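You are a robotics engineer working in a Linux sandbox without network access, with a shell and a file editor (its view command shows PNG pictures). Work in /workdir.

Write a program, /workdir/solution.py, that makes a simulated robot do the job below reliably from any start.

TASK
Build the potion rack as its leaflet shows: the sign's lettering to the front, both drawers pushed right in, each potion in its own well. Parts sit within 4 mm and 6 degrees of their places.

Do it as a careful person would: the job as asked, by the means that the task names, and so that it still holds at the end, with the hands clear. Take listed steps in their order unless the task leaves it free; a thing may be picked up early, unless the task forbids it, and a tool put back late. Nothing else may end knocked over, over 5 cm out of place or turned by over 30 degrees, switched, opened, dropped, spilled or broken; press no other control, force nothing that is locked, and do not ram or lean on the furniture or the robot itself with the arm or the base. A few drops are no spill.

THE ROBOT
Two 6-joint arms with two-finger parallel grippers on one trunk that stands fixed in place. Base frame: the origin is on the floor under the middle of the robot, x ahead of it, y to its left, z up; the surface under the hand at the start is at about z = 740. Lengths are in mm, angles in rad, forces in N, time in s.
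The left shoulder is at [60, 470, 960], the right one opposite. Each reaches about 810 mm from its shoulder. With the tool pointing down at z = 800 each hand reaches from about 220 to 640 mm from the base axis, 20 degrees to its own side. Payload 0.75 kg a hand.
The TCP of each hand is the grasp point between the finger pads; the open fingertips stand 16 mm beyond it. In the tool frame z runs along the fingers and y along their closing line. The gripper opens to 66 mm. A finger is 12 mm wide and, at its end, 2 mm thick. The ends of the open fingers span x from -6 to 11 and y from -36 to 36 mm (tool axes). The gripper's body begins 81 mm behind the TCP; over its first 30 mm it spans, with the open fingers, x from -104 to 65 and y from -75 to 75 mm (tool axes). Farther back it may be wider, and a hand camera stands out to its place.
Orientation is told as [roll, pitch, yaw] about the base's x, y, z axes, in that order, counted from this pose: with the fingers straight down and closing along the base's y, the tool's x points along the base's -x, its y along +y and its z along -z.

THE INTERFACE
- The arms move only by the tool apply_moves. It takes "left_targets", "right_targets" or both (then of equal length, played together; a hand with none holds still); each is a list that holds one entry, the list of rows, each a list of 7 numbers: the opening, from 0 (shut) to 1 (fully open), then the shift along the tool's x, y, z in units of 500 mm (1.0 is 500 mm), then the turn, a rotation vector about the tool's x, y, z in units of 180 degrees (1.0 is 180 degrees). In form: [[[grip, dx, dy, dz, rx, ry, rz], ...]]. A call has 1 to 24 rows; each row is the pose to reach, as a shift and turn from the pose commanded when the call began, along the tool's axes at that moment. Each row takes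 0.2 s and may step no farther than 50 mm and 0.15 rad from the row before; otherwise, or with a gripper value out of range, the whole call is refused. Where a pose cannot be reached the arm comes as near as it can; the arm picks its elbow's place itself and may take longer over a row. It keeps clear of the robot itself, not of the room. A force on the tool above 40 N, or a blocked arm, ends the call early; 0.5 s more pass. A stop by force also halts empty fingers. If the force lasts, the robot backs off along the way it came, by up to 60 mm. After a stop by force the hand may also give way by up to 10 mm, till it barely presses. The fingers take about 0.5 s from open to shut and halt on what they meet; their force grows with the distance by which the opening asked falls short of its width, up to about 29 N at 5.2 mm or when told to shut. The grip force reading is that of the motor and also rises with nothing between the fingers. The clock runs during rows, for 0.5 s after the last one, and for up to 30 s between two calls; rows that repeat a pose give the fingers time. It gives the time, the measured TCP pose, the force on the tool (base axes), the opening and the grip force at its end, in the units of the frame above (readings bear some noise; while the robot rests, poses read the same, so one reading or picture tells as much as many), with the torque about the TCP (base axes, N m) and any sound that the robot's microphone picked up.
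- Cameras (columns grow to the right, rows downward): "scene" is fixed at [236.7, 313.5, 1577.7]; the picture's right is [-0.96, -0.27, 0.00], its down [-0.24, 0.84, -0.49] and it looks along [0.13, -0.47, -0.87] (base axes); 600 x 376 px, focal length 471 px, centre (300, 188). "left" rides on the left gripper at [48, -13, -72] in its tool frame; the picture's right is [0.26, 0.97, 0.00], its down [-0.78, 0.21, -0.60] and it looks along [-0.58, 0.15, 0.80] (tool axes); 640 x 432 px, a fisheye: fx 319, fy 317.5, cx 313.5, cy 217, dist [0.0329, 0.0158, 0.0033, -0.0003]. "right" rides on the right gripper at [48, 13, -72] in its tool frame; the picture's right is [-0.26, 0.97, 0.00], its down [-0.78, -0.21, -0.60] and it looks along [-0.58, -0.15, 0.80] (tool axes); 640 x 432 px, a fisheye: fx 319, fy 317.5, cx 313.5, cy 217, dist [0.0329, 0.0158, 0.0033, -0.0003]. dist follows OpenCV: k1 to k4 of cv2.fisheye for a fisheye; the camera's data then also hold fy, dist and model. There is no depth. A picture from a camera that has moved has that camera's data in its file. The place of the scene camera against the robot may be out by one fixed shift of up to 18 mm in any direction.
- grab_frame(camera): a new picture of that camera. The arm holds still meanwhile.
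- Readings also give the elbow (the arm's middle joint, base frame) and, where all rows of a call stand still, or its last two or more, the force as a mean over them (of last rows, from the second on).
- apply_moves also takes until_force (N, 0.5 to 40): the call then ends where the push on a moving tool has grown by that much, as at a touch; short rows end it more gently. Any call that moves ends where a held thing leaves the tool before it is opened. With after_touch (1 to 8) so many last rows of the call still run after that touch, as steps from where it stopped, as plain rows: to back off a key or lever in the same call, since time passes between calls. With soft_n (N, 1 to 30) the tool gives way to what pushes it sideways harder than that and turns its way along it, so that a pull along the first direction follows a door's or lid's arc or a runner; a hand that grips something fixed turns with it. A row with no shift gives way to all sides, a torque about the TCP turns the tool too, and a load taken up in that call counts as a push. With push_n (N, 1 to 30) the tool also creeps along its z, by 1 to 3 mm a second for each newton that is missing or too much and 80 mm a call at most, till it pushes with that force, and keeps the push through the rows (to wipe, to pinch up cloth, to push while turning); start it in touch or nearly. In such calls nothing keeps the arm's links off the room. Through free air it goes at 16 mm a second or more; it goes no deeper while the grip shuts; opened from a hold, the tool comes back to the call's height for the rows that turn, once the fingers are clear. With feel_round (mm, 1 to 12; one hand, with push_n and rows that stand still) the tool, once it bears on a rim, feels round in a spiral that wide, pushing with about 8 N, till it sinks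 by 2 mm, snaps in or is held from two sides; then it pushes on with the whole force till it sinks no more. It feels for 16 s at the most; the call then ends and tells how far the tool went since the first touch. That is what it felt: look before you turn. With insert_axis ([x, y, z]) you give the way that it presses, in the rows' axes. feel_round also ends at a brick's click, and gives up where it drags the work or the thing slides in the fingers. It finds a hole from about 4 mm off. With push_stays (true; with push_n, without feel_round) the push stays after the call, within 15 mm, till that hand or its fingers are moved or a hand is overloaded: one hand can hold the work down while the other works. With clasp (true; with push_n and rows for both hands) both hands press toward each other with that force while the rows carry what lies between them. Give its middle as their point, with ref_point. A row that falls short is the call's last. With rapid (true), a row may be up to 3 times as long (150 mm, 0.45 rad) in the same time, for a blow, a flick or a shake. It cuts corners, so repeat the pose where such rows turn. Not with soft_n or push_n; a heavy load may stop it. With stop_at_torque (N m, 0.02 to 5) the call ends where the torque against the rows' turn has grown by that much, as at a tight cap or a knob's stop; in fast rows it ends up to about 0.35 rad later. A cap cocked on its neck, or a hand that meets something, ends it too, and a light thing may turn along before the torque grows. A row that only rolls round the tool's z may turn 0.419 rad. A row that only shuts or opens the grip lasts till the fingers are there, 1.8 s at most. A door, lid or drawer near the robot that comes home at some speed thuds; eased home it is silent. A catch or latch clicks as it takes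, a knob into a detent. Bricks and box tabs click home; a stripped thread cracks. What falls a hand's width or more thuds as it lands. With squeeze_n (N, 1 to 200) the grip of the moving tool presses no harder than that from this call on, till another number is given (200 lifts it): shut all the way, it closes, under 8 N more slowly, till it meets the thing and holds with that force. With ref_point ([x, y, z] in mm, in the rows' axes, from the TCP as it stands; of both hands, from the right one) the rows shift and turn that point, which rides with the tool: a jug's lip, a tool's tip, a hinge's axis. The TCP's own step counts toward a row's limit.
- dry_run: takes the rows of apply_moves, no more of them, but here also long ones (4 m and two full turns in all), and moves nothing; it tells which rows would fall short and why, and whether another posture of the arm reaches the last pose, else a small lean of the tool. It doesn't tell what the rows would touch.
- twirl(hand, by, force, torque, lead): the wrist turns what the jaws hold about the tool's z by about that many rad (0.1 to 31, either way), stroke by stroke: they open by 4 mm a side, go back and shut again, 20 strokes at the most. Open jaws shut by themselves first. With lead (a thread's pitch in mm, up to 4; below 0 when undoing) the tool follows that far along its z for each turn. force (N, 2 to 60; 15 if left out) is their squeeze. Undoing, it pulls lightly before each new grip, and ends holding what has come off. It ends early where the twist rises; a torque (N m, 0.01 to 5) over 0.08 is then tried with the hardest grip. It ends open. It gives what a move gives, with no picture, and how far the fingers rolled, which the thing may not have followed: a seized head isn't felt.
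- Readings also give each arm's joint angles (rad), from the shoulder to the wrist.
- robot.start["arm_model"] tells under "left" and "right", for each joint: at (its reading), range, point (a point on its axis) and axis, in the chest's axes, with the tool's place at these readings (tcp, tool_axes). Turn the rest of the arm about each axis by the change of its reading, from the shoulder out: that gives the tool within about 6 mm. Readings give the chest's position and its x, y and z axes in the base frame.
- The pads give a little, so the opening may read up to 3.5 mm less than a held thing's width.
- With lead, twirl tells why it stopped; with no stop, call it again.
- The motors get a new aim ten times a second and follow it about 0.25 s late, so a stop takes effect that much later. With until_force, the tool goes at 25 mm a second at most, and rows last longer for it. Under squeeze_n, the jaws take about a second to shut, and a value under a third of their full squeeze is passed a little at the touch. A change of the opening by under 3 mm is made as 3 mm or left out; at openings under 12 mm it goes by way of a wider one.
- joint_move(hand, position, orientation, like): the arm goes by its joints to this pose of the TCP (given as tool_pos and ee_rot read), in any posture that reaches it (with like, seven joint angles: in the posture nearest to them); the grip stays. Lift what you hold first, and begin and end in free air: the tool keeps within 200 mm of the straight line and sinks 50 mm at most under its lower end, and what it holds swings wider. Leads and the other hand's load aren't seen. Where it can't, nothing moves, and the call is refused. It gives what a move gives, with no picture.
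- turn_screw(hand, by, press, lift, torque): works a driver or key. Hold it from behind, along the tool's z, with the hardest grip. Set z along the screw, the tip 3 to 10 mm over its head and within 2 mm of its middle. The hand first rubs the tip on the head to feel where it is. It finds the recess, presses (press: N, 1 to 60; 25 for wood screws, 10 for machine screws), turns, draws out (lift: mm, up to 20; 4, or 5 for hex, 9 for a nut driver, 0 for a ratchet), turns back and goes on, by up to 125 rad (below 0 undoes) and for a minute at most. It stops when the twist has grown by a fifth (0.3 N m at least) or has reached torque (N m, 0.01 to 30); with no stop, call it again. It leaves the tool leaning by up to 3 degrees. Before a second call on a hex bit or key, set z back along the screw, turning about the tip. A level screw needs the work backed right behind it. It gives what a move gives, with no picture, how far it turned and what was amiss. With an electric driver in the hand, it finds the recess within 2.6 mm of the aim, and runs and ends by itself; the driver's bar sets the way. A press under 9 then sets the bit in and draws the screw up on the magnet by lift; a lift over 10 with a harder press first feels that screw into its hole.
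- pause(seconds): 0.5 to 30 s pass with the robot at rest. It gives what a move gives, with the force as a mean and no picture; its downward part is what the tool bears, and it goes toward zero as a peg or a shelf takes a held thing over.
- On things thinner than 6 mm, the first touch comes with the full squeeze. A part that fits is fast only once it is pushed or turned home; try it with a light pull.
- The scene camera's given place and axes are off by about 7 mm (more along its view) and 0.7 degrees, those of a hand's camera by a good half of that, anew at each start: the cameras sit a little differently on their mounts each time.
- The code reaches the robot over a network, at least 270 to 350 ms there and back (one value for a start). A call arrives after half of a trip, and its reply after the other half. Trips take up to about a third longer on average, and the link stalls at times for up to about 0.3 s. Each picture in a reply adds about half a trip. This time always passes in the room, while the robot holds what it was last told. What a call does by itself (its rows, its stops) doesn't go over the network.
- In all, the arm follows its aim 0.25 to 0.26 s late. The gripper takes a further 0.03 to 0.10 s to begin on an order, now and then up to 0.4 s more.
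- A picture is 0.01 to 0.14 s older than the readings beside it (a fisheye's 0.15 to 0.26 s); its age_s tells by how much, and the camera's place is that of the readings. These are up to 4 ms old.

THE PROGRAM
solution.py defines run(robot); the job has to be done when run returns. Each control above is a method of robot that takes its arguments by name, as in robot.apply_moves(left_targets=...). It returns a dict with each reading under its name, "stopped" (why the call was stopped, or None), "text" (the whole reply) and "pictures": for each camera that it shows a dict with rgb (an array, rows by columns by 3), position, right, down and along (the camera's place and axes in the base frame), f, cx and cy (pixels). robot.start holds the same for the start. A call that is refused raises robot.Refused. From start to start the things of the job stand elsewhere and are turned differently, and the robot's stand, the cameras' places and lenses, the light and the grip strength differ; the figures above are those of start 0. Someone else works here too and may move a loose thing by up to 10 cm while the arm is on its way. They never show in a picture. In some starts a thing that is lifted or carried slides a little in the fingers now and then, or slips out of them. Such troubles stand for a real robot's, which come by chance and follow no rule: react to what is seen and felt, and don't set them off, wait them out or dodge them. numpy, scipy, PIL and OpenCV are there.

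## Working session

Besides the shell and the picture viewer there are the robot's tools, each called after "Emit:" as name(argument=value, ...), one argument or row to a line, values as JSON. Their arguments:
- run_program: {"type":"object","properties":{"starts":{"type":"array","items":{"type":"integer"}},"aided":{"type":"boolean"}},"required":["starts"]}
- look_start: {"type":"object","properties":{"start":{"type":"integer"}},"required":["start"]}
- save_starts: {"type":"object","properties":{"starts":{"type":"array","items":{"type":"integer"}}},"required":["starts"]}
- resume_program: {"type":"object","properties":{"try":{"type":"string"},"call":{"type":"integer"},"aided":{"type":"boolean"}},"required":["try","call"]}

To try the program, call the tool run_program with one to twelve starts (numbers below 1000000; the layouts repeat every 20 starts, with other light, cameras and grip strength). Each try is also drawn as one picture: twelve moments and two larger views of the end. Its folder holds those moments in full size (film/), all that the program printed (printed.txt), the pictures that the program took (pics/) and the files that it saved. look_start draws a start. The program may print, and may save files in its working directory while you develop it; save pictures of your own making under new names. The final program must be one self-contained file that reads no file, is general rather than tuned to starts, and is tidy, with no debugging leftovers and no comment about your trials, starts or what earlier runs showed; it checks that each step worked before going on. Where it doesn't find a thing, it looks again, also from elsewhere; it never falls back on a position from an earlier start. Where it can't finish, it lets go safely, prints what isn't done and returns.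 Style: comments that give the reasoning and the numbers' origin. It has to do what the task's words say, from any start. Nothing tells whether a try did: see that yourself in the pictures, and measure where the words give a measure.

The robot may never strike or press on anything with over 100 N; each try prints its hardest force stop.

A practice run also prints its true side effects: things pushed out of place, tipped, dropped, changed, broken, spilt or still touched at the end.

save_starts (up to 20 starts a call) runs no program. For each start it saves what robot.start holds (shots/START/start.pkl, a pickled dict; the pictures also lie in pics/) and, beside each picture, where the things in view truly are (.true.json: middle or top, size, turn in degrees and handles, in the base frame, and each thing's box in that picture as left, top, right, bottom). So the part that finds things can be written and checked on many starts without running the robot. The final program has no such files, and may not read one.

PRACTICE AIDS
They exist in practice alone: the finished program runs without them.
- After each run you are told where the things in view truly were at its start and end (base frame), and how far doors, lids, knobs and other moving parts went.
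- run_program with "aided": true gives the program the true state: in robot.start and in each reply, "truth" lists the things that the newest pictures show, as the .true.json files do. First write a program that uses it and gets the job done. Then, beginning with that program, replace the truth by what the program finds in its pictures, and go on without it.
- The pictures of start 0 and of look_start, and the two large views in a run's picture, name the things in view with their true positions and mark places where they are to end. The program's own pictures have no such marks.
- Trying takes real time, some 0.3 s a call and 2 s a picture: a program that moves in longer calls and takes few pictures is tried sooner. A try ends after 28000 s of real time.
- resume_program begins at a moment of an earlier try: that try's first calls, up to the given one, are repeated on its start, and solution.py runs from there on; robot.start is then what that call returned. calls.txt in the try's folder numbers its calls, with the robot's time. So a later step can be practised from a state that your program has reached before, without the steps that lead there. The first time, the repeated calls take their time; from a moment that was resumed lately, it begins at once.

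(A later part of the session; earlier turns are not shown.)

```bash
cd /workdir; awk -F'[][]' '$2+0<=200' runs/047_start516/log.txt | cut -c1-190 | head -190
```

```text
   look0 r marks=362,0.91 hand[-0.2 -0.4  0.1 -0.   0.  -0.2]
   look0 l marks=358,0.95 hand[ 0.3 -0.2 -0.4 -0.  -0.  -0. ]
[0] find_missing ['red potion', 'yellow potion', 'green potion', 'blue potion', 'drawer', 'drawer', 'side', 'side', 'divider', 'sign', 'tread', 'tread']
   look5 l marks=199,0.93 hand[ 0.1  1.6  0.5 -0.   0.1 -0.2]
   look8 r marks=204,0.93 hand[-7.6 -3.8 -2.8 -0.2 -0.9 -0.1]
   seek red potion (False, 170) True [-101.7 -265.7   -0.    -0.    -0.4    9.7] err[ 0.2 -0.7 -0. ] 6s
   seek yellow potion (False, 170) True [ -95.9 -122.6    0.3   -0.     0.3 -123.8] err[ 0.1 -0.7  0.3] 7s
   seek green potion (False, 170) True [-136.1 -188.8    0.     0.9    0.3  -72. ] err[-0.2 -1.2  0. ] 7s
   seek blue potion (False, 170) True [-125.  -303.7   -0.     0.3    0.1 -109.6] err[-0.  -0.8 -0. ] 7s
   seek drawer (False, 170) True [  -5.6 -171.5   -0.3   -0.4   -0.3    9.9] err[ 0.3 -0.4 -0.3] 12s
   seek drawer (False, 170) True [ -13.6 -269.8   -0.    -0.1   -0.5  -69.9] err[ 0.3 -0.7 -0. ] 9s
   seek side (False, 170) True [ 30.1 244.5  -0.4  -0.   -0.3 -89.9] err[-0.2  0.8 -0.4] 4s
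   seek side (False, 170) True [ 90.5 256.6  -0.3  -0.3  -0.2  90.5] err[ 0.   0.8 -0.3] 3s
   seek divider (False, 170) True [ 60.1 148.2  -0.2   0.3   0.  179.9] err[0.2 0.2 0.3] 2s
   seek sign (False, 170) True [  92.9 -222.4    0.8   -0.3    0.5   -0.2] err[ 0.1 -0.3  0.8] 2s
   seek tread (False, 170) True [-41.3 268.4  -0.1   0.1  -0.1 -18.8] err[-0.3  0.4 -0.1] 11s
   seek tread (False, 170) True [-128.5  225.2   -0.1   -0.    -0.1 -179.9] err[-0.5  0.3 -0.1] 9s
== checkpoint 8
[8] pick_up side L 0.8 p[-22  0 38] z[ 1 -9 -5] cam[-0 5 -9] str374
   look11 l marks=82,0.93 hand[-0.7  3.5 -4.3 -1.1 -0.5  0.4] side=43,0.97 at[ 30.1 244.1  -0.2   0.1  -0.1 -89.9] err[-0.1  0.1 -0.2]
   look15 l marks=73,0.99 hand[ 0.6  0.   0.2  0.   0.1 -0. ] side=74,1.00 at[ 29.9 244.2  -0.3   0.1   0.  -89.9] err[-0.2 -0.  -0.3]
   look20 l marks=83,0.99 hand[ 0.3 -0.3 -0.1  0.1  0.   0. ] side=25,0.88 w=6.9 slid[1.3 0.7] at[ 30.3 242.9  32.8  -0.2  -0.3 -90.5] err[-0.8  1.3  0.8]
[20] seat left side L 1.0 p[-22  0 38] z[ 9 1 -5] cam[-5 -0 -9] str488 pivot[-36.   0.   0.] entry[ 4.   1.8 14.   3.  -7.8  0. ]
   look25 l marks=173,0.99 hand[ 1.3  1.9  2.6 -1.2 -0.2  0.2] side=53,0.92 w=6.7 slid[1.2 0.9] at[11.8 70.5 42.4  4.2 -8.2  0.9] err[-0.8 -0.5  0.4]
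   look27 l marks=191,0.99 hand[ 0.1  0.4  0.3  0.  -0.2 -0. ] side=51,0.88 w=6.7 slid[1.2 0.8] at[ 9.5 68.8 28.8  3.  -7.4 -0.1] err[-0.1 -0.5  1. ]
      lean31 cmd[ 4.   1.8 14.   3.  -7.8  0. ] now[ 2.1  0.2 10.7  2.7 -7.5 -0.1] F[0.2 0.1 0.9] depth 3.3
    sweep (array([-0., -1., -0.]), 3, np.float64(5.283382927385556)) [ 2.1  0.2 10.7  2.7 -7.5 -0.1]
      lean32 cmd[ 4.  -0.2 10.7  3.  -7.8  0. ] now[ 2.   0.6  6.   3.1 -7.4 -0.3] F[-0.1  3.6  2.2] depth 8.0
      lean33 cmd[ 4.  -0.2  6.   3.  -7.8  0. ] now[ 2.3  0.5  2.9  3.2 -7.5 -0.3] F[-2.2  6.8  4.6] depth 11.1
   look34 l marks=149,0.99 hand[0.1 0.  0.1 0.1 0.1 0. ] side=30,0.79 w=6.7 slid[1.1 0.5] at[ 7.9 66.2 13.2  3.1 -7.2 -0.3] err[-0.4 -0.2  0.5]
      lean35 cmd[ 0.6  0.5  7.9  3.1 -7.2 -0.3] now[ 1.4  1.4  3.6  3.2 -6.9 -0. ] F[ 6.6 -6.9 -5.6] depth 10.4
      lean36 cmd[-0.9  0.5  7.9  3.1 -7.2 -0.3] now[ 1.2  1.3  5.6  2.9 -7.  -0.2] F[ 7.3 -8.  -6. ] depth 8.4
      lean37 cmd[-2.4  0.5  7.9  3.1 -7.2 -0.3] now[ 0.9  1.5  6.2  2.9 -7.1 -0. ] F[ 7.4 -5.4 -3.9] depth 7.8
      lean38 cmd[-2.4  0.5  7.9  0.   0.   0. ] now[-0.8  1.3  6.8  0.   0.   0.1] F[ 3.7 -4.6 -2.9] depth 7.2
      lean39 cmd[-2.4  0.5  7.9  0.   0.   0. ] now[-1.2  1.1  5.6 -0.1  0.3 -0.1] F[1.2 0.3 1.4] depth 8.4
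      lean40 cmd[0.  0.  1.6 0.  0.  0. ] now[-0.6  0.8 -0.2  0.1  0.2 -0.1] F[-2.6  4.4  4.2] depth 14.2
      lean41 cmd[0. 0. 0. 0. 0. 0.] now[-0.4  0.5 -0.3  0.1  0.2 -0.1] F[-3.3  5.   7.2] depth 14.3
   look42 l marks=162,0.99 hand[-1.  -0.4  0.3 -0.  -0.  -0.1] side=28,0.90 w=6.7 slid[0.9 0.9] at[ 6.5 66.   6.2 -0.  -0.2 -0.1] err[0.3 0.  0.2]
      lean43 cmd[ 0.5  0.1  0.1 -0.  -0.2 -0.1] now[ 0.8 -0.3  0.4  0.1 -0.1 -0.1] F[-2.1  4.9  4.3] depth 13.6
    seating left side -> True [ 0.8 -0.3  0.4  0.1 -0.1 -0.1]
   look46 l marks=226,1.00 hand[ 1.4  0.6  0.1 -0.1  0.   0.1] side=71,0.95 at[ 6.1 65.9  5.8  0.1  0.3  0.1] err[ 0.5 -0.3 -0.2]
== checkpoint 46
   look48 l marks=286,1.00 hand[ 0.2 -1.3  0.3 -0.4 -0.1  0.2]
   refit side 2 views 238,0.96 moved[ 0.4  0.1  0.2 -0.  -0.1 -0. ] err[ 0.7 -0.1 -0.1] 1s
   sits left side True [ 0.4 -0.1 -0.1 -0.   0.2  0.1]
[48] settle_in left side [ 0.4 -0.1 -0.1 -0.   0.2  0.1]
== checkpoint 48
[48] pick_up side L 0.2 p[22 0 81] z[ 1 -9 -5] cam[ 0 -5 9] str425
   look51 l marks=213,0.97 hand[ 1.7 -2.2 -0.1 -0.3 -0.5 -0.2] side=57,0.92 at[ 90.3 256.4  -0.3  -0.    0.2  90.1] err[ 0.4  0.6 -0.3]
   look55 l marks=174,0.99 hand[-0.2 -0.5 -0.1 -0.1 -0.1 -0. ] side=62,0.95 at[ 90.5 256.6  -0.3   0.1   0.2  90.1] err[ 0.7  0.7 -0.3]
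   look60 l marks=81,1.00 hand[-0.1  0.2  0.2  0.   0.   0. ] side=45,0.88 w=6.9 slid[0.5 0.4] at[ 87.3 256.7  31.3   0.8   0.4  90.1] err[0.3 0.3 0.3]
[60] hand_over side [420.  -37.2 889. ] R 0.0 p[-22  0 38] z[ 0 6 -8] cam[0 8 6] str463
   look63 l marks=91,0.99 hand[ 0.5  0.  -0.5 -0.  -0.4  0.1] side=54,0.85 w=6.7 slid[0.5 0.2] at[-11.   -0.3 136.1  17.2 -18.9  83.8] err[0.1 0.4 1.4]
   look65 r marks=170,0.99 hand[-4.8  4.5 -3.3  0.5 -0.5  1.6] side=95,0.94 at[-11.3  -0.7 134.3  17.7 -19.   83.8] err[ 1.1 -0.5  0.4]
   look68 r marks=124,0.97 hand[-0.9 -0.6 -0.2 -0.1 -0.2  0. ] side=87,0.84 at[-11.3  -0.2 133.7  18.  -19.1  83.8] err[ 1.2 -0.4  1.6]
   look76 r marks=94,0.91 hand[-1.1 -0.7  0.5  0.2 -0.1  0.3] side=39,0.86 w=6.9 slid[2.  1.3] at[-12.2  -0.7 130.   18.3 -18.   82.9] err[ 0.3 -0.4  1.2]
== checkpoint 77
   look79 r marks=91,0.93 hand[ 0.7  0.7 -0.8 -0.1  0.1 -0.2] side=38,0.90 w=6.7 slid[2.1 1.3] at[-12.4  -0.8 128.3  18.6 -17.6  82.6] err[ 0.8 -0.3  0.6]
[79] seat right side R 0.8 p[-22  0 38] z[ 3  0 -10] cam[10 1 3] str474 pivot[-36.   0.   0.] entry[ 4.  -1.8 14.  -3.  -7.8  0. ]
   look84 r marks=116,0.92 hand[ 3.1 -6.7 -2.2  0.6  0.2 -0.4] side=46,0.88 w=6.7 slid[2.2 1.4] at[ 10.3 -60.9  46.8  -2.6  -7.9   0.7] err[-0.  -0.2 -0.1]
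   look86 r marks=118,0.96 hand[-0.3  0.3 -0.2 -0.1 -0.  -0.1] side=45,0.92 w=6.7 slid[2.2 1.4] at[  9.4 -70.2  29.1  -3.   -7.7  -0.2] err[0.5 0.  0.2]
      lean91 cmd[ 4.  -1.8 14.  -3.  -7.8  0. ] now[ 2.8 -1.4 12.4 -2.9 -7.7  0.1] F[-1.   1.3  4.8] depth 1.6
    sweep (array([0., 1., 0.]), 3, np.float64(4.0)) [ 2.8 -1.4 12.4 -2.9 -7.7  0.1]
      lean92 cmd[ 4.   0.2 12.4 -3.  -7.8  0. ] now[ 0.4 -1.5  6.8 -3.5 -7.3  0.3] F[-0.3 -0.3  1.9] depth 7.2
      lean93 cmd[ 4.   0.2  6.8 -3.  -7.8  0. ] now[ 1.  -1.4  2.8 -3.4 -7.4  0.1] F[-2.2 -1.4  4.8] depth 11.2
   look94 r marks=91,0.93 hand[ 0.3 -0.7  0.1  0.  -0.1 -0. ] side=30,0.88 w=6.7 slid[2.3 1.6] at[  7.  -66.6  13.4  -3.5  -7.3  -0. ] err[ 0.5  0.3 -0.4]
      lean95 cmd[-0.2 -0.8  8.5 -3.5 -7.3 -0. ] now[ 0.4 -1.2  3.  -3.6 -7.1 -0.1] F[ 5.7  5.1 -6.1] depth 11.0
      lean96 cmd[-1.7 -0.8  8.5 -3.5 -7.3 -0. ] now[ 0.4 -1.3  5.6 -3.6 -7.3 -0.4] F[ 6.3  5.  -3.4] depth 8.4
      lean97 cmd[-3.2 -0.8  8.5 -3.5 -7.3 -0. ] now[ 0.2 -1.5  6.1 -3.6 -7.5 -0.3] F[ 8.   7.8 -3.8] depth 7.9
      lean98 cmd[-3.2 -0.8  8.5  0.   0.   0. ] now[-2.8 -0.4  8.7  0.  -0.2 -0.1] F[-2.5 -3.3  1. ] depth 5.3
      lean99 cmd[-3.2 -0.8  8.5  0.   0.   0. ] now[-2.8 -1.1  4.9 -0.1 -0.2 -0. ] F[3.4 4.1 2. ] depth 9.1
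      lean100 cmd[0.  0.  0.9 0.  0.  0. ] now[-2.7 -0.8 -0.4 -0.1 -0.1  0.1] F[-2.1 -1.9  7. ] depth 14.4
      lean101 cmd[0. 0. 0. 0. 0. 0.] now[-2.5 -0.7 -0.5 -0.1 -0.1  0.1] F[-3.5 -4.   7.9] depth 14.5
   look102 r marks=114,0.94 hand[ 2.4 -0.5  0.3 -0.2 -0.   0. ] side=28,0.86 w=6.7 slid[2.3 1.6] at[  5.7 -66.3   5.8  -0.3   0.1   0.1] err[ 0.8  0.1 -0.2]
      lean103 cmd[-0.3 -0.3 -0.1 -0.3  0.1  0.1] now[-0.2 -0.3 -0.1 -0.3  0.1  0.1] F[-1.6 -2.3  7.7] depth 14.1
    seating right side -> True [-0.2 -0.3 -0.1 -0.3  0.1  0.1]
   look106 r marks=181,0.93 hand[ 0.7 -0.5 -0.5  0.  -0.   0. ] side=58,0.92 at[  6.  -66.2   6.1  -0.    0.1   0.1] err[ 0.1 -0.2  0.1]
== checkpoint 106
   look108 r marks=403,0.98 hand[ 5.7  0.2 -0.7 -0.1  0.2 -0.2]
   refit side 2 views 214,0.98 moved[-0.  -0.1 -0.  -0.1  0.  -0. ] err[ 0.1 -0.2  0.1] 1s
   sits right side True [-0.1 -0.4  0.1 -0.2  0.1 -0.1]
[108] settle_in right side [-0.1 -0.4  0.1 -0.2  0.1 -0.1]
== checkpoint 108
[108] pick_up divider L 3.2 p[-11  0 32] z[ 7 1 -7] cam[-7 -1 -7] str451
   look112 l marks=110,0.95 hand[-0.5  0.8  1.1 -0.4 -0.4  0.2] divider=51,0.99 at[  60.8  148.6   -0.2   -0.3   -0.  -179.9] err[ 0.9 -0.4  0.3]
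   look116 l marks=72,0.99 hand[-0.1  0.1 -0.1 -0.1 -0.1 -0.1] divider=51,0.99 at[  61.1  148.6   -0.2   -0.2   -0.1 -180. ] err[ 1.2 -0.4  0.3]
   look122 l marks=78,0.95 hand[ 0.4 -0.4 -0.4  0.  -0.1 -0. ] divider=47,0.93 w=6.7 slid[1.3 0.5] at[ 61.4 149.3  34.7  -0.1  -0.2  -0. ] err[1.3 0.3 0.2]
[122] seat divider L 0.9 p[-11  0 32] z[ 7 1 -7] cam[-7 -1 -7] str556 pivot[-22.   0.   0.] entry[  4.    1.8  14.    3.  -12.5   0. ]
   look126 l marks=245,0.97 hand[ 1.5  0.2  0.5 -0.1 -0.2  0.1] divider=50,0.96 w=6.7 slid[1.2 0.4] at[-11.6   2.5  39.4   3.5 -12.5  -0.4] err[1.1 0.  0.2]
   look128 l marks=224,1.00 hand[-0.6  0.2  0.   0.1  0.  -0.1] divider=50,0.91 w=6.7 slid[1.2 0.3] at[ -9.3   0.7  30.5   2.4 -12.2   0.1] err[ 1.5 -0.3  0.5]
      lean133 cmd[  4.    1.8  14.    3.  -12.5   0. ] now[  4.    0.7  13.3   2.6 -12.4  -0.4] F[0.  1.8 3.6] depth 0.7
    sweep (array([-0., -1., -0.]), 3, np.float64(4.0)) [  4.    0.7  13.3   2.6 -12.4  -0.4]
      lean134 cmd[  4.   -0.2  13.3   3.  -12.5   0. ] now[  3.7   0.5   9.    2.7 -12.2  -0.4] F[-1.1  2.7  1.7] depth 5.0
      lean135 cmd[  4.   -0.2   9.    3.  -12.5   0. ] now[  3.7  -0.    5.3   2.9 -12.2  -0.4] F[-3.8  6.3  3.3] depth 8.7
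   look136 l marks=137,0.99 hand[-0.1  0.3  0.2 -0.1 -0.1  0.1] divider=33,0.88 w=6.7 slid[1.2 0.2] at[ -9.7  -0.   15.9   2.8 -12.1  -0.4] err[ 1.2 -0.2 -0.2]
      lean137 cmd[  2.3   0.2   8.5   2.8 -12.1  -0.4] now[  2.8   0.6   5.9   3.1 -12.1  -0.4] F[ 2.1 -5.8 -3.1] depth 8.1
      lean138 cmd[  0.8   0.2   8.5   2.8 -12.1  -0.4] now[  2.4   0.9   6.7   2.7 -11.9  -0.1] F[ 7.  -7.9 -4.1] depth 7.3
      lean139 cmd[ -0.7   0.2   8.5   2.8 -12.1  -0.4] now[  2.1   1.4   7.3   2.8 -12.3  -0.2] F[ 4.7 -8.6 -3.8] depth 6.7
      lean140 cmd[-0.7  0.2  8.5  0.   0.   0. ] now[0.2 1.5 7.4 0.1 0.1 0.3] F[ 1.6 -0.7 -2.1] depth 6.6
      lean141 cmd[-0.7  0.2  8.5  0.   0.   0. ] now[0.1 1.4 4.9 0.1 0.1 0. ] F[-0.4  0.3  1. ] depth 9.1
      lean142 cmd[0.  0.  0.9 0.  0.  0. ] now[ 0.6  1.1  0.3  0.2 -0.1 -0.1] F[-3.2  5.6  6.9] depth 13.7
      lean143 cmd[0. 0. 0. 0. 0. 0.] now[ 1.   0.6  0.2  0.2 -0.2 -0.2] F[-4.9  7.9  7.4] depth 13.8
   look144 l marks=139,0.98 hand[-0.2 -0.8 -0.3 -0.   0.  -0. ] divider=29,0.99 w=6.7 slid[1.4 0.2] at[-12.2  -0.3   6.4   0.1  -0.3  -0.2] err[ 0.6 -0.3 -0.1]
      lean145 cmd[ 0.8 -0.2  0.3  0.1 -0.3 -0.2] now[ 1.2 -0.4  0.   0.1 -0.3 -0.1] F[-4.4  5.6  5.4] depth 14.0
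    seating divider -> True [ 1.2 -0.4  0.   0.1 -0.3 -0.1]
   look148 l marks=213,0.99 hand[ 1.1  0.4  0.  -0.  -0.1  0.1] divider=50,0.97 at[-12.9  -0.2   6.3   0.1   0.2  -0. ] err[ 0.2 -0.2 -0.2]
== checkpoint 148
   look150 l marks=424,0.99 hand[ 1.  -1.6  0.5 -0.4 -0.1  0.1]
   refit divider 2 views 112,0.99 moved[ 0.5 -0.2 -0.2 -0.  -0.2  0.1] err[ 0.8 -0.3 -0.6] 0s
   sits divider True [ 0.8 -0.3 -0.1  0.1  0.1 -0.1]
[150] settle_in divider [ 0.8 -0.3 -0.1  0.1  0.1 -0.1]
== checkpoint 150
[150] pick_up tread L 1.7 p[0 0 9] z[ 1  3 -10] cam[-2 -9 -3] str414
   look153 l marks=47,1.00 hand[-1.1 -0.5 -1.1  0.2 -0.3 -0.3] tread=85,0.92 at[-40.8 268.7   0.1   0.2   0.1 -19. ] err[0.2 0.6 0.1]
   look155 l marks=33,1.00 hand[-0.5 -0.4  0.2 -0.1 -0.1 -0. ] tread=86,0.86 at[-40.9 268.5   0.2   0.2   0.1 -19. ] err[0.1 0.5 0.2]
   look159 l marks=30,1.00 hand[ 0.3  0.2 -0.   0.   0.  -0. ] tread=94,0.81 w=41.2 slid[2.2 0.4] at[-41.6 268.   33.1  -0.1   0.4 -18.7] err[-0.6  1.   1.1]
[159] seat lower tread L 2.0 p[0 0 9] z[ 0 -3 -10] cam[-1 10 -3] str571 pivot[0. 0. 0.] entry[-2.   1.3 12.6  0.  -7.   0. ]
   look163 l marks=120,0.94 hand[-0.3 -0.5 -0.9 -0.3  0.  -0. ] tread=78,0.86 w=41.2 slid[2.7 1. ] at[-32.3   2.5  85.4   1.   -7.1  -0. ] err[-0.2  2.4  2.3]
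   look165 l marks=124,0.96 hand[ 0.1  0.4 -0.3 -0.1  0.  -0.1] tread=82,0.91 w=41.2 slid[2.4 0.6] at[-31.5   3.2  71.1  -0.   -6.7   0. ] err[-0.3  1.2  2. ]
      lean170 cmd[-2.   1.3 12.6  0.  -7.   0. ] now[-1.6  1.3  9.9 -0.3 -6.8  0.2] F[-0.5  0.8  5.8] depth 2.7
    sweep (array([-0., -1., -0.]), 4.3235294117647065, np.float64(4.66675290530427)) [-1.6  1.3  9.9 -0.3 -6.8  0.2]
      lean171 cmd[-2.  -0.7  9.9  0.  -7.   0. ] now[-1.7  0.1  9.8 -0.1 -6.9  0.2] F[-3.2  4.4  6.7] depth 2.8
      lean172 cmd[-2.  -2.7  9.8  0.  -7.   0. ] now[-1.5 -1.4  9.3 -0.1 -6.9  0.2] F[-2.4  5.3  7.9] depth 3.3
      lean173 cmd[-2.  -4.7  9.3  0.  -7.   0. ] now[-1.6 -1.9  9.1 -0.1 -6.9  0.2] F[-3.9  5.1  8.4] depth 3.5
      lean174 cmd[-2.  -6.7  9.1  0.  -7.   0. ] now[-1.4 -3.7  8.9  0.1 -6.7  0.2] F[-4.8 10.5 10. ] depth 3.7
      lean175 cmd[-2.  -8.7  8.9  0.  -7.   0. ] now[-1.1 -4.2  9.   0.3 -6.7  0.2] F[-6.2 10.6 10.6] depth 3.6
      lean176 cmd[ -2.  -10.7   8.9   0.   -7.    0. ] now[-0.6 -5.6  9.2  0.3 -6.7  0.2] F[-6.4 12.3 10.6] depth 3.4
    sweep (array([1., 0., 0.]), 1.5, np.float64(4.66675290530427)) [-0.6 -5.6  9.2  0.3 -6.7  0.2]
      lean177 cmd[ 0.  -8.3  8.9  0.  -7.   0. ] now[-0.3 -5.5  9.1  0.3 -6.7  0.2] F[-3.6  7.2 12.8] depth 3.5
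      lean178 cmd[ 2.  -8.3  8.9  0.  -7.   0. ] now[-0.1 -5.4  9.1  0.3 -6.7  0.1] F[-6.7 11.3 11.8] depth 3.5
      lean179 cmd[ 4.  -8.3  8.9  0.  -7.   0. ] now[ 0.3 -6.   8.9  0.6 -6.6  0. ] F[-9.2 13.4 11.4] depth 3.7
      lean180 cmd[ 6.  -8.3  8.9  0.  -7.   0. ] now[ 1.  -6.3  8.7  0.7 -6.4 -0. ] F[-10.9  14.5  13.2] depth 3.9
      lean181 cmd[ 8.  -8.3  8.7  0.  -7.   0. ] now[ 1.5 -6.4  8.5  0.6 -6.4 -0.3] F[-10.   13.8  13.1] depth 4.1
      lean182 cmd[ 5.8 -8.3  8.5  0.  -7.   0. ] now[ 1.4 -6.5  8.4  0.6 -6.4 -0.3] F[-8.  12.1 12.1] depth 4.2
   look183 l marks=101,0.82 hand[ 1.1 -0.5 -0.6  0.   0.1 -0.1] tread=85,0.99 w=41.2 slid[1.6 4.7] at[-27.8  -5.1  64.6   4.7  -5.9  -0.5] err[0.4 1.3 0.5]
      lean184 cmd[ 5.8 -8.3  8.5  0.  -2.5  0. ] now[ 1.4 -4.9  6.3  0.6 -2.  -0.3] F[-9.7 13.6 11.2] depth 6.3
      lean185 cmd[ 0.   0.   2.3  0.  -2.5  0. ] now[ 0.7 -2.6  5.9 -0.7 -2.7 -0.1] F[ 3.6 -3.7 13.5] depth 6.7
   look186 l marks=106,0.99 hand[ 0.3 -0.2 -0.3 -0.1  0.1  0. ] tread=89,0.96 w=41.2 slid[ 1.1 10.3] at[-28.1  -2.8  62.8   5.   -2.1  -0.3] err[-0.3  0.6  0.8]
[187] !!     seating lower tread -> False [ 0.7  1.1 25.5  5.5 -1.9 -0.2]
   look189 l marks=98,0.97 hand[-0.5 -0.9  0.4  0.1 -0.1  0.1] tread=91,0.92 w=41.2 slid[ 1.  10.4] at[-32.7  -2.2  86.4   0.1  -6.8  -0.1] err[-0.5  0.8  0.4]
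[189] !! the tread has slid in the fingers
== checkpoint 189
   look192 l marks=133,0.96 hand[ 0.2 -0.1  0.1 -0.1  0.2 -0.1] tread=86,0.93 w=41.2 slid[0.1 0.3] at[-68.7  -0.6  83.3   0.6  -6.5  -0.2] err[-0.5  0.3  0.2]
[192] put_down [ 392.6  173.4  749.    -0.     0.  -175.3]
   look195 l marks=33,0.82 hand[-0.9 -0.2 -1.2  0.4 -0.3 -0.2] tread=95,0.78 w=41.2 slid[0.2 0.3] at[ -22.1  209.2   34.8    0.2    0.8 -179.6] err[-0.1  0.2  0.8]
   look201 l marks=57,1.00 hand[ 0.3 -0.  -0.2 -0.   0.  -0. ] tread=75,1.00 at[ -21.   209.9    0.5    0.1    0.2 -179.5] err[ 0.  -0.1  0.5]
== checkpoint 201
   look204 l marks=142,0.99 hand[ 0.5 -0.  -0.9 -0.2  0.4 -0.1] tread=91,1.00 at[ -20.9  210.5    0.5    0.     0.1 -179.4] err[0.1 0.5 0.5]
   look206 l marks=84,1.00 hand[ 0.2  0.3 -0.   0.  -0.   0. ] tread=91,1.00 at[ -21.   210.5    0.4   -0.1    0.2 -179.4] err[0.1 0.5 0.4]
   look210 l marks=68,1.00 hand[-0.3 -0.   0.1 -0.1  0.   0. ] tread=99,0.97 w=41.4 slid[0.4 0.5] at[-22.8 211.8  30.5   0.4   1.2   1.1] err[0.4 0.7 0.5]
   look214 l marks=119,0.96 hand[-0.4  0.7 -0.8  0.1 -0.3 -0.1] tread=101,0.95 w=41.4 slid[0.4 0.5] at[-32.    1.3  89.2   0.3  -6.8  -0.1] err[0.1 0.2 1.1]
   look216 l marks=98,0.95 hand[-0.4 -0.1 -0.2 -0.1  0.   0.1] tread=101,0.95 w=41.4 slid[0.4 0.6] at[-31.8   2.8  70.8   0.3  -6.8  -0.1] err[ 0.3 -0.3  0.8]
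      lean221 cmd[-2.   1.3 12.6  0.  -7.   0. ] now[-1.9 -0.8 12.8 -0.7 -7.2 -0.3] F[ 0.3 -1.4  9.2] depth -0.2
    sweep (array([-0., -1., -0.]), 4.3235294117647065, np.float64(4.0)) [-1.9 -0.8 12.8 -0.7 -7.2 -0.3]
      lean222 cmd[-2.  -0.7 12.6  0.  -7.   0. ] now[-1.7  1.4 10.8 -0.1 -7.  -0.3] F[-1.9  3.2  6.3] depth 1.8
      lean223 cmd[-2.  -2.7 10.8  0.  -7.   0. ] now[-1.4 -1.2 10.3 -0.1 -7.  -0.3] F[-4.1  6.4  9.1] depth 2.3
      lean224 cmd[-2.  -4.7 10.3  0.  -7.   0. ] now[-0.9 -2.1  9.1 -0.  -6.9  0.3] F[-2.1  5.3  8.6] depth 3.5
      lean225 cmd[-2.  -6.7  9.1  0.  -7.   0. ] now[-1.  -1.7  3.4  0.5 -6.7 -0. ] F[-3.8  6.3  4.9] depth 9.2
    sweep (array([1., 0., 0.]), 1.5, np.float64(4.0)) [-1.  -1.7  3.4  0.5 -6.7 -0. ]
      lean226 cmd[-2.  -4.5  3.4  0.  -7.   0. ] now[-0.8 -3.3  3.   0.1 -6.8  0. ] F[ 1.4  0.8 14.2] depth 9.6
   look227 l marks=106,0.79 hand[-0.2 -0.4  0.   0.   0.  -0.1] tread=102,0.90 w=41.4 slid[0.4 0.4] at[-29.   -2.8  59.3   0.1  -6.6  -0.2] err[0.2 0.1 1.2]
      lean228 cmd[-2.  -4.5  3.4  0.  -2.5  0. ] now[-0.4 -0.7  1.7  0.4 -2.7  0.1] F[-3.1  7.8  8.3] depth 10.9
      lean229 cmd[ 0.   0.   1.2  0.  -2.5  0. ] now[-0.5 -0.5  0.7 -0.  -2.3  0.2] F[ 1.6 -1.2 15.8] depth 11.9
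   look230 l marks=113,0.77 hand[ 0.2 -0.2 -0.2 -0.   0.   0. ] tread=104,0.88 w=41.4 slid[0.6 0.5] at[-29.   -2.8  57.3   0.1  -1.8   0.1] err[-0.2  0.2  1.3]
      lean231 cmd[-0.2 -0.5  1.2  0.1 -1.8  0.1] now[-0.1 -0.4  1.3  0.1 -1.8  0.1] F[ 0.5  0.7 12.1] depth 11.3
    seating lower tread -> True [-0.1 -0.4  1.3  0.1 -1.8  0.1]
   look234 l marks=146,0.98 hand[ 0.5  0.7  0.3 -0.  -0.1  0. ] tread=100,0.88 at[-29.   -0.4  57.1  -0.1  -0.    0.1] err[0.  0.6 1.1]
== checkpoint 234
   look237 l marks=343,0.97 hand[ 2.2 -1.6 -0.5 -0.3 -0.1  0.1]
   refit tread 2 views 245,0.87 moved[ 0.4 -0.3  0.2 -0.2 -0.3 -0.1] err[-0.   0.7  0.9] 3s
   sits lower tread True [ 0.  -0.3  0.9 -0.2 -0.2  0.1]
== checkpoint 237
   look239 l marks=43,0.98 hand[-2.1  0.1  0.4  0.1 -0.3 -0.2] tread=76,0.87 at[-128.4  225.7    0.7   -0.     0.1  179.9] err[-0.4  0.7  0.7]
   look243 l marks=27,1.00 hand[-0.1 -0.   0.2 -0.  -0.  -0. ] tread=78,0.85 at[-128.3  225.6    0.7   -0.1    0.1  179.9] err[-0.4  0.6  0.7]
   look250 l marks=15,1.00 hand[ 0.1 -0.   0.1 -0.   0.   0. ] tread=102,0.85 w=41.4 slid[1.2 0.2] at[-127.6  224.9   34.7    0.1   -0.3    0.2] err[ 0.4 -0.1  0.7]
   look254 l marks=109,0.90 hand[-0.4 -0.6 -1.2 -0.3  0.2 -0. ] tread=97,0.95 w=41.4 slid[1.3 0.2] at[ 14.8   1.3 133.6   0.2  -7.3   0.3] err[0.9 1.3 0.5]
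   look256 l marks=87,0.95 hand[-0.   0.4 -0.4 -0.1 -0.1  0.1] tread=98,0.97 w=41.4 slid[1.3 0.2] at[ 12.6   2.7 112.7   0.1  -7.2  -0. ] err[0.7 0.7 1.6]
      lean261 cmd[-2.   1.3 12.6  0.  -7.   0. ] now[-2.7  1.1 12.9 -0.  -7.  -0.2] F[-2.6  4.9  5.1] depth -0.3
    sweep (array([-0., -1., -0.]), 6.794117647058823, np.float64(4.0)) [-2.7  1.1 12.9 -0.  -7.  -0.2]
      lean262 cmd[-2.  -0.7 12.6  0.  -7.   0. ] now[-2.4 -0.7 12.9 -0.2 -6.8 -0.4] F[-2.4  3.6  7.4] depth -0.3
      lean263 cmd[-2.  -2.7 12.6  0.  -7.   0. ] now[-2.5 -1.9 12.9 -0.1 -7.  -0.3] F[-3.4  4.6  6.4] depth -0.3
      lean264 cmd[-2.  -4.7 12.6  0.  -7.   0. ] now[-2.3 -4.  13.  -0.1 -7.  -0.2] F[-3.   5.6  7. ] depth -0.4
      lean265 cmd[-2.  -6.7 12.6  0.  -7.   0. ] now[-1.9 -5.9 13.1 -0.1 -7.  -0.2] F[-4.   7.   7.3] depth -0.5
      lean266 cmd[-2.  -8.7 12.6  0.  -7.   0. ] now[-1.8 -6.9 12.9  0.  -7.  -0.2] F[-5.3  8.3  7.3] depth -0.3
    sweep (array([1., 0., 0.]), 1.5, np.float64(4.0)) [-1.8 -6.9 12.9  0.  -7.  -0.2]
      lean267 cmd[ 0.  -8.7 12.6  0.  -7.   0. ] now[ 0.5 -5.3  4.8  0.9 -6.6 -0.1] F[-1.1  5.   2.2] depth 7.8
      lean268 cmd[ 0.  -8.7  4.8  0.  -7.   0. ] now[ 0.5 -7.2  3.9  0.3 -6.7 -0.1] F[0.7 1.7 9.2] depth 8.7
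   look269 l marks=76,0.88 hand[ 0.6  0.2 -0.1 -0.1 -0.  -0. ] tread=98,0.97 w=41.4 slid[1.3 0.3] at[ 16.1  -7.1 101.8   0.   -6.7  -0.1] err[0.2 0.9 0.8]
      lean270 cmd[ 0.  -8.7  4.8  0.  -2.5  0. ] now[ 0.6 -5.6  2.2  0.4 -2.7 -0. ] F[-4.2  9.3  6.8] depth 10.4
      lean271 cmd[ 0.   0.   1.2  0.  -2.5  0. ] now[ 0.5 -2.1  1.3 -0.4 -2.6  0. ] F[ 5.8 -4.5 13.8] depth 11.3
```

```bash
cd /workdir; sed -n 191,330p runs/047_start516/log.txt | grep -v "lean\|sweep" | cut -c1-200
```

```text
   look269 l marks=76,0.88 hand[ 0.6  0.2 -0.1 -0.1 -0.  -0. ] tread=98,0.97 w=41.4 slid[1.3 0.3] at[ 16.1  -7.1 101.8   0.   -6.7  -0.1] err[0.2 0.9 0.8]
   look272 l marks=104,0.95 hand[ 0.2  0.1 -0.4  0.1 -0.  -0. ] tread=88,0.86 w=41.4 slid[1.4 0.3] at[16.  -3.1 99.8 -0.1 -2.3 -0. ] err[0.7 0.9 0.8]
    seating upper tread -> True [ 0.2 -1.4  1.9 -0.  -2.2 -0.1]
   look276 l marks=220,0.92 hand[-0.2 -0.7  0.4  0.  -0.1 -0.1] tread=76,0.88 at[15.2  0.8 99.1 -0.1  0.4  0. ] err[0.2 1.8 1.1]
== checkpoint 276
   look278 l marks=397,0.91 hand[ 1.1 -0.2 -1.1 -0.1 -0.1  0.1]
   refit tread 2 views 238,0.89 moved[-0.   0.3  0.2  0.1  0.2  0.1] err[-0.   1.6  1.1] 4s
   sits upper tread True [-0.1  0.6  1.1 -0.1  0.4 -0. ]
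[278] settle_in upper tread [-0.1  0.6  1.1 -0.1  0.4 -0. ]
== checkpoint 278
[278] pick_up sign R 0.4 p[ 0 0 27] z[-1 5 -9] cam[ 1 -9 -5] str513
   look281 r marks=54,0.96 hand[ 7.6 -6.1 -1.8 -0.8 -0.2  0.1] sign=29,0.58 at[  90.6 -221.8    0.4    0.1    5.     0.3] err[0.3 0.2 0.3]
   look285 r marks=45,0.95 hand[ 0.1  0.  -0.5  0.   0.1  0.1] sign=136,0.93 at[  91.3 -221.8   -0.6    0.8    4.1    0.3] err[ 0.7 -0.1 -0.7]
   look291 r marks=27,0.99 hand[-0.2 -3.8  0.2 -0.  -0.  -0.1] sign=43,0.61 w=4.8 slid[0.6 3.9] at[  95.9 -219.4   34.5    4.     3.9   -1. ] err[ 5.2  1.2 -2.6] DOUBT:sign
[291] !! the sign isn't where it was
== checkpoint 291
   look293 r marks=31,0.99 hand[ 0.1 -0.2 -0.2 -0.1 -0.   0. ] sign=42,0.62 w=4.8 slid[1.  5.3] at[  96.7 -218.5   35.6    5.6    3.9   -0.9] err[ 5.   0.6 -2.5] DOUBT:sign
[293] find_in_hand sign
   look295 r marks=248,0.90 hand[ 0.  -2.  -1.1 -0.2  0.   0.1]
   look298 l marks=117,0.92 hand[ 1.   1.9  0.9  0.4  0.1 -0.1]
   refit sign 2 views 239,0.94 moved[-1.9  0.2  3.7 -0.6 -0.1 -2.2] err[ 2.6  0.2 -1.1] 18s
[300] seat sign R 1.5 p[ 2 -0 23] z[-1 5 -9] cam[ 1 -9 -5] str570 pivot[-3.  0.  0.] entry[  3.5  -2.5  19.5   0.  -10.    0. ]
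   look303 r marks=189,0.86 hand[ 3.  -2.3  0.9  0.1 -0.2  0.1] sign=40,0.72 w=4.8 slid[1.5 1.2] at[ 54.   -4.5 183.6   1.   -9.6   0.8] err[-0.3  1.2  1.3]
   look305 r marks=185,0.86 hand[ 0.3  0.1  0.1  0.  -0.  -0. ] sign=42,0.76 w=4.8 slid[1.7 1.5] at[ 54.   -1.  176.9   0.   -9.7   0.3] err[-0.3  1.   1.7]
   look316 r marks=155,0.85 hand[ 0.2  0.6  0.  -0.  -0.  -0. ] sign=45,0.71 w=4.8 slid[1.4 1.4] at[ 51.9   0.7 155.2  -0.4 -10.4   0.1] err[-0.7  0.8  1.9]
   look319 r marks=134,0.85 hand[ 0.4 -1.6 -0.1 -0.1 -0.2  0.1] sign=42,0.80 w=4.8 slid[1.9 2.2] at[ 50.1   2.7 150.6   1.6   0.1   0.2] err[-1.9  0.2  0.5]
    seating sign -> True [0.3 3.2 0.8 1.8 0.  0. ]
   look323 r marks=204,0.86 hand[ 0.  -1.8 -1.3 -0.1  0.1  0. ] sign=15,0.93 at[ 50.5   1.2 149.9  -0.   -0.1   0. ] err[ 0.4  2.2 -0.1]
== checkpoint 323
   look325 r marks=415,0.91 hand[ 3.4 -0.1 -0.3 -0.1 -0.1 -0.4]
   refit sign 2 views 275,0.96 moved[ 0.  -0.   0.1 -0.  -0.1 -0. ] err[0.3 0.8 1.5] 1s
   sits sign True [ 0.6 -0.2  1.5 -0.1 -0.9  0.1]
[325] settle_in sign [ 0.6 -0.2  1.5 -0.1 -0.9  0.1]
== checkpoint 325
[325] pick_up drawer R 0.4 p[-19  0 21] z[ -0  0 -10] cam[10 2 0] str437
   look328 r marks=154,0.91 hand[ 9.2 -4.5 -1.5 -0.1 -0.6 -0.2] drawer=135,0.92 at[  -8.1 -171.3   -0.     0.4   -0.1    9.6] err[ 0.8 -0.4 -0. ]
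   look331 r marks=92,0.99 hand[-0.   0.1  0.2 -0.  -0.  -0. ] drawer=122,0.96 at[  -8.  -171.3   -0.1    0.5   -0.1    9.5] err[ 0.9 -0.4 -0.1]
   look337 r marks=103,0.90 hand[ 0.2  0.  -0.7 -0.   0.  -0.1] drawer=121,0.98 w=56.1 slid[2.7 1.3] at[  -7.8 -173.6   34.7    0.1    0.7   10.3] err[ 1.4 -0.7 -0.3]
[337] seat right drawer R 1.2 p[-19  0 21] z[ 0  0 -10] cam[10 1 0] str520 pivot[42.5 28.5  0. ] entry[-68.   -2.2   2.5   0.    0.   -6. ]
   look340 r marks=27,0.81 hand[ 4.2 -1.9 -0.9 -0.3 -0.1  0.3] drawer=126,0.95 w=56.1 slid[3.8 3.6] at[-104.8  -29.8   22.6    0.1    3.4   -7.2] err[ 0.2 -0.9 -0.4]
   look342 r marks=23,0.88 hand[-0.1 -0.7 -0.2 -0.  -0.1 -0.1] drawer=121,0.96 w=56.1 slid[3.5 2.8] at[-98.2 -30.5  19.9  -0.1  -0.7  -6. ] err[-0.4 -0.4 -0.1]
   look351 r marks=42,0.89 hand[-0.3 -0.3  0.2  0.1  0.1 -0. ] drawer=116,0.95 w=56.1 slid[3.5 2.8] at[-81.5 -28.5  22.6  -0.1  -0.3  -6.3] err[-0.6 -0.5 -0.4]
   look356 r marks=39,0.97 hand[ 0.4 -0.3 -0.4 -0.1  0.  -0.1] drawer=96,0.96 w=55.9 slid[3.3 2.2] at[-57.7 -34.3  22.5  -0.1  -0.9  -0.1] err[ 0.1 -0.3 -0.5]
    seating right drawer -> True [-37.3  -1.4   3.3  -0.1  -0.9   0.1]
   look360 r marks=99,0.90 hand[ 0.5 -0.9 -0.5 -0.2  0.1 -0. ] drawer=101,0.91 at[-56.5 -34.   20.6   0.1  -0.5   0.3] err[ 0.4 -0.   0.6]
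== checkpoint 360
[360] push_drawer right drawer
   look363 r marks=260,0.90 hand[ 8.  -1.8 -2.3  0.2 -0.3 -0.7] drawer=103,0.91 at[-56.2 -34.   20.3   0.2  -0.5   0.2] err[ 0.7 -0.1  0.3]
   look371 r marks=245,0.92 hand[ 1.6  0.  -1.1  0.  -0.  -0.2] drawer=55,0.89 at[-17.3 -33.7  18.7  -0.1   0.    1. ] err[ 2.7  0.4 -1.3]
== checkpoint 371
   look373 r marks=677,0.90 hand[ 5.6  2.3 -0.8  0.3 -0.3 -0.7]
   refit drawer 2 views 108,0.84 moved[ 0.  -0.9 -0.7 -0.3 -0.1 -1.3] err[ 1.3 -0.5 -1.5] 2s
   sits right drawer True [ 0.9 -1.7 -1.5 -0.5 -0.3 -1.4]
[373] settle_in right drawer [ 0.9 -1.7 -1.5 -0.5 -0.3 -1.4]
== checkpoint 373
[373] pick_up drawer R 1.0 p[-19  0 21] z[ 1 -2 -10] cam[-4 9 -3] str416
   look376 r marks=44,0.96 hand[ 6.4  1.1 -2.1  0.5 -0.3 -0.2] drawer=181,0.81 at[ -15.3 -270.6   -0.1   -0.1   -0.1  -69.8] err[ 1.8 -1.6 -0.1]
   look380 r marks=24,0.99 hand[ 1.  -0.   0.2  0.1 -0.  -0.1] drawer=183,0.83 at[ -15.1 -270.8   -0.1   -0.1   -0.   -69.8] err[ 2.  -1.7 -0.1]
   look386 r marks=24,1.00 hand[-0.2 -0.  -0.3 -0.  -0.  -0.1] drawer=185,0.89 w=55.6 slid[2.6 0.6] at[ -13.6 -271.3   34.9   -0.4    0.5  -70.2] err[ 1.6 -2.3 -0.1]
[386] seat left drawer R 1.1 p[-19  0 21] z[ 3  0 -10] cam[-10 -1 -3] str541 pivot[42.5 28.5  0. ] entry[-68.   -2.2   2.5   0.    0.   -6. ]
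   look390 r marks=306,0.83 hand[ 3.2  0.5 -1.6  0.4 -0.4 -0. ] drawer=165,0.96 w=55.6 slid[2.6 0.7] at[-113.2   33.7   21.    -0.7   -0.2   -6.2] err[ 0.7 -0.  -1. ]
   look392 r marks=219,0.82 hand[ 0.4  0.  -0.2 -0.1 -0.1 -0.1] drawer=167,0.94 w=55.6 slid[2.6 0.7] at[-97.6  35.4  22.1  -0.1   0.3  -6. ] err[ 0.5  0.4 -0.9] drawer:21,0.39
   look402 r marks=156,0.92 hand[ 0.3 -0.1 -0.2  0.   0.  -0.1] drawer=122,0.88 w=55.6 slid[2.6 0.6] at[-73.   36.5  22.6  -0.2  -0.3  -6.2] err[-0.1 -0.4 -0.4]
   look406 r marks=159,0.94 hand[ 0.4 -0.1 -0.  -0.1  0.  -0.1] drawer=112,0.86 w=55.6 slid[2.6 0.8] at[-57.6  31.8  22.1   0.2  -0.6   0. ] err[ 0.2 -0.3 -0.9]
    seating left drawer -> True [-37.4  -1.2   3.1   0.1  -0.6  -0.1]
   look410 r marks=475,0.87 hand[ 0.2  0.2 -0.4  0.1 -0.1 -0. ] drawer=109,0.90 at[-57.9  32.5  20.5   0.7  -0.9   2. ] err[-0.1  0.2  0.5]
== checkpoint 410
[410] push_drawer left drawer
   look412 r marks=276,0.86 hand[ 5.4 -0.5 -2.3  0.2 -0.4 -0.4] drawer=109,0.88 at[-57.6  32.2  20.2   0.2  -0.6   1.8] err[0.2 0.1 0.2]
   look422 r marks=232,0.89 hand[ 0.8 -0.2 -0.3 -0.  -0.2 -0. ] drawer=49,0.79 at[-16.5  32.5  18.5  -0.1   0.    0.9] err[ 3.5 -0.5 -1.5]
== checkpoint 422
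   look424 r marks=652,0.93 hand[ 6.1  0.4 -1.5  0.1 -0.4 -0.5]
   refit drawer 2 views 108,0.86 moved[-0.7  1.5  0.6  0.5 -0.6  2.8] err[ 0.5  0.9 -0.4] 1s
   sits left drawer True [ 0.2  1.1 -0.4  0.4 -0.6  2.7]
[424] settle_in left drawer [ 0.2  1.1 -0.4  0.4 -0.6  2.7]
== checkpoint 424
[424] pick_up green potion R 0.3 p[ 0 0 21] z[-4 3 -9] cam[ 7 -5 -5] str375
   look427 r marks=125,0.96 hand[ 7.1 -2.  -1.9 -0.9 -0.9  0.4] green potion=95,0.99 at[-137.6 -188.3    0.3    0.1    0.2  -70.8] err[ 0.4 -1.4  0.3]
   look429 r marks=75,0.82 hand[ 0.6  0.9  0.3 -0.1 -0.2  0. ] green potion=98,0.99 at[-137.5 -188.3    0.3    0.1    0.1  -71.2] err[ 0.5 -1.4  0.3]
[433] !! the fingers missed the green potion
== checkpoint 433
[433] pick_up green potion R 0.3 p[ 0 0 21] z[-4 3 -9] cam[ 7 -5 -5] str374
   look435 r marks=180,0.89 hand[-0.2 -1.1 -0.7 -0.1 -0.   0.1] green potion=78,1.00 at[-139.1 -191.1   -0.3   -0.     0.1  -67.5] err[-0.1 -1.2 -0.3]
   look437 r marks=78,0.85 hand[ 0.2  0.4  0.9 -0.1 -0.1 -0.2] green potion=98,1.00 at[-138.8 -191.3    0.3    0.1    0.3  -67.6] err[ 0.3 -1.5  0.3]
[443] !! the fingers missed the green potion
== checkpoint 443
[443] pick_up green potion R 0.0 p[ 0 0 21] z[ -2 -2 -10] cam[-7 -6 3] str399
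   look445 r marks=158,0.93 hand[-0.1  0.1 -2.9  0.6  1.1  0.2] green potion=56,0.84 at[-138.8 -192.8    0.7    0.2    0.3  -67.6] err[1.2 0.1 0.7]
   look447 r marks=93,0.98 hand[ 0.6 -0.2 -0.2 -0.1 -0.   0. ] green potion=78,0.88 at[-138.6 -193.     0.6    0.2    0.1  -67.4] err[ 1.4 -0.1  0.6]
   look451 r marks=62,1.00 hand[ 0.2 -0.2 -0.4  0.  -0.  -0. ] green potion=45,0.86 w=20.6 slid[2.1 0.7] at[-137.4 -194.7   34.    -0.3   -0.2 -143.1] err[ 0.7 -0.6 -0. ]
[451] seat green potion R 2.5 p[ 0 0 21] z[ 3  0 -10] cam[10 1 3] str534 pivot[7.8 7.8 0. ] entry[-1.6 -1.6  7.  -4.9  4.9  0. ]
   look455 r marks=242,0.86 hand[ 4.3 -5.6 -3.  -0.2 -0.2 -0.1] green potion=45,0.86 w=20.6 slid[2.4 0.9] at[ 17.8 -26.5 131.7  -5.8   5.    0.3] err[ 0.9 -0.9 -0.5]
   look457 r marks=221,0.88 hand[ 0.2 -0.3 -0.  -0.1 -0.  -0. ] green potion=56,0.73 w=20.6 slid[2.5 0.9] at[ 12.4 -30.7 112.9  -5.6   5.4  -0.6] err[ 0.8 -0.3 -0.4]
   look469 r marks=234,0.87 hand[-0.6  0.4  0.2  0.1 -0.  -0.1] green potion=51,0.83 w=20.6 slid[2.6 0.9] at[ 15.3 -24.3 112.1  -5.2   4.9   0.3] err[-0.5 -1.1 -1.1]
```

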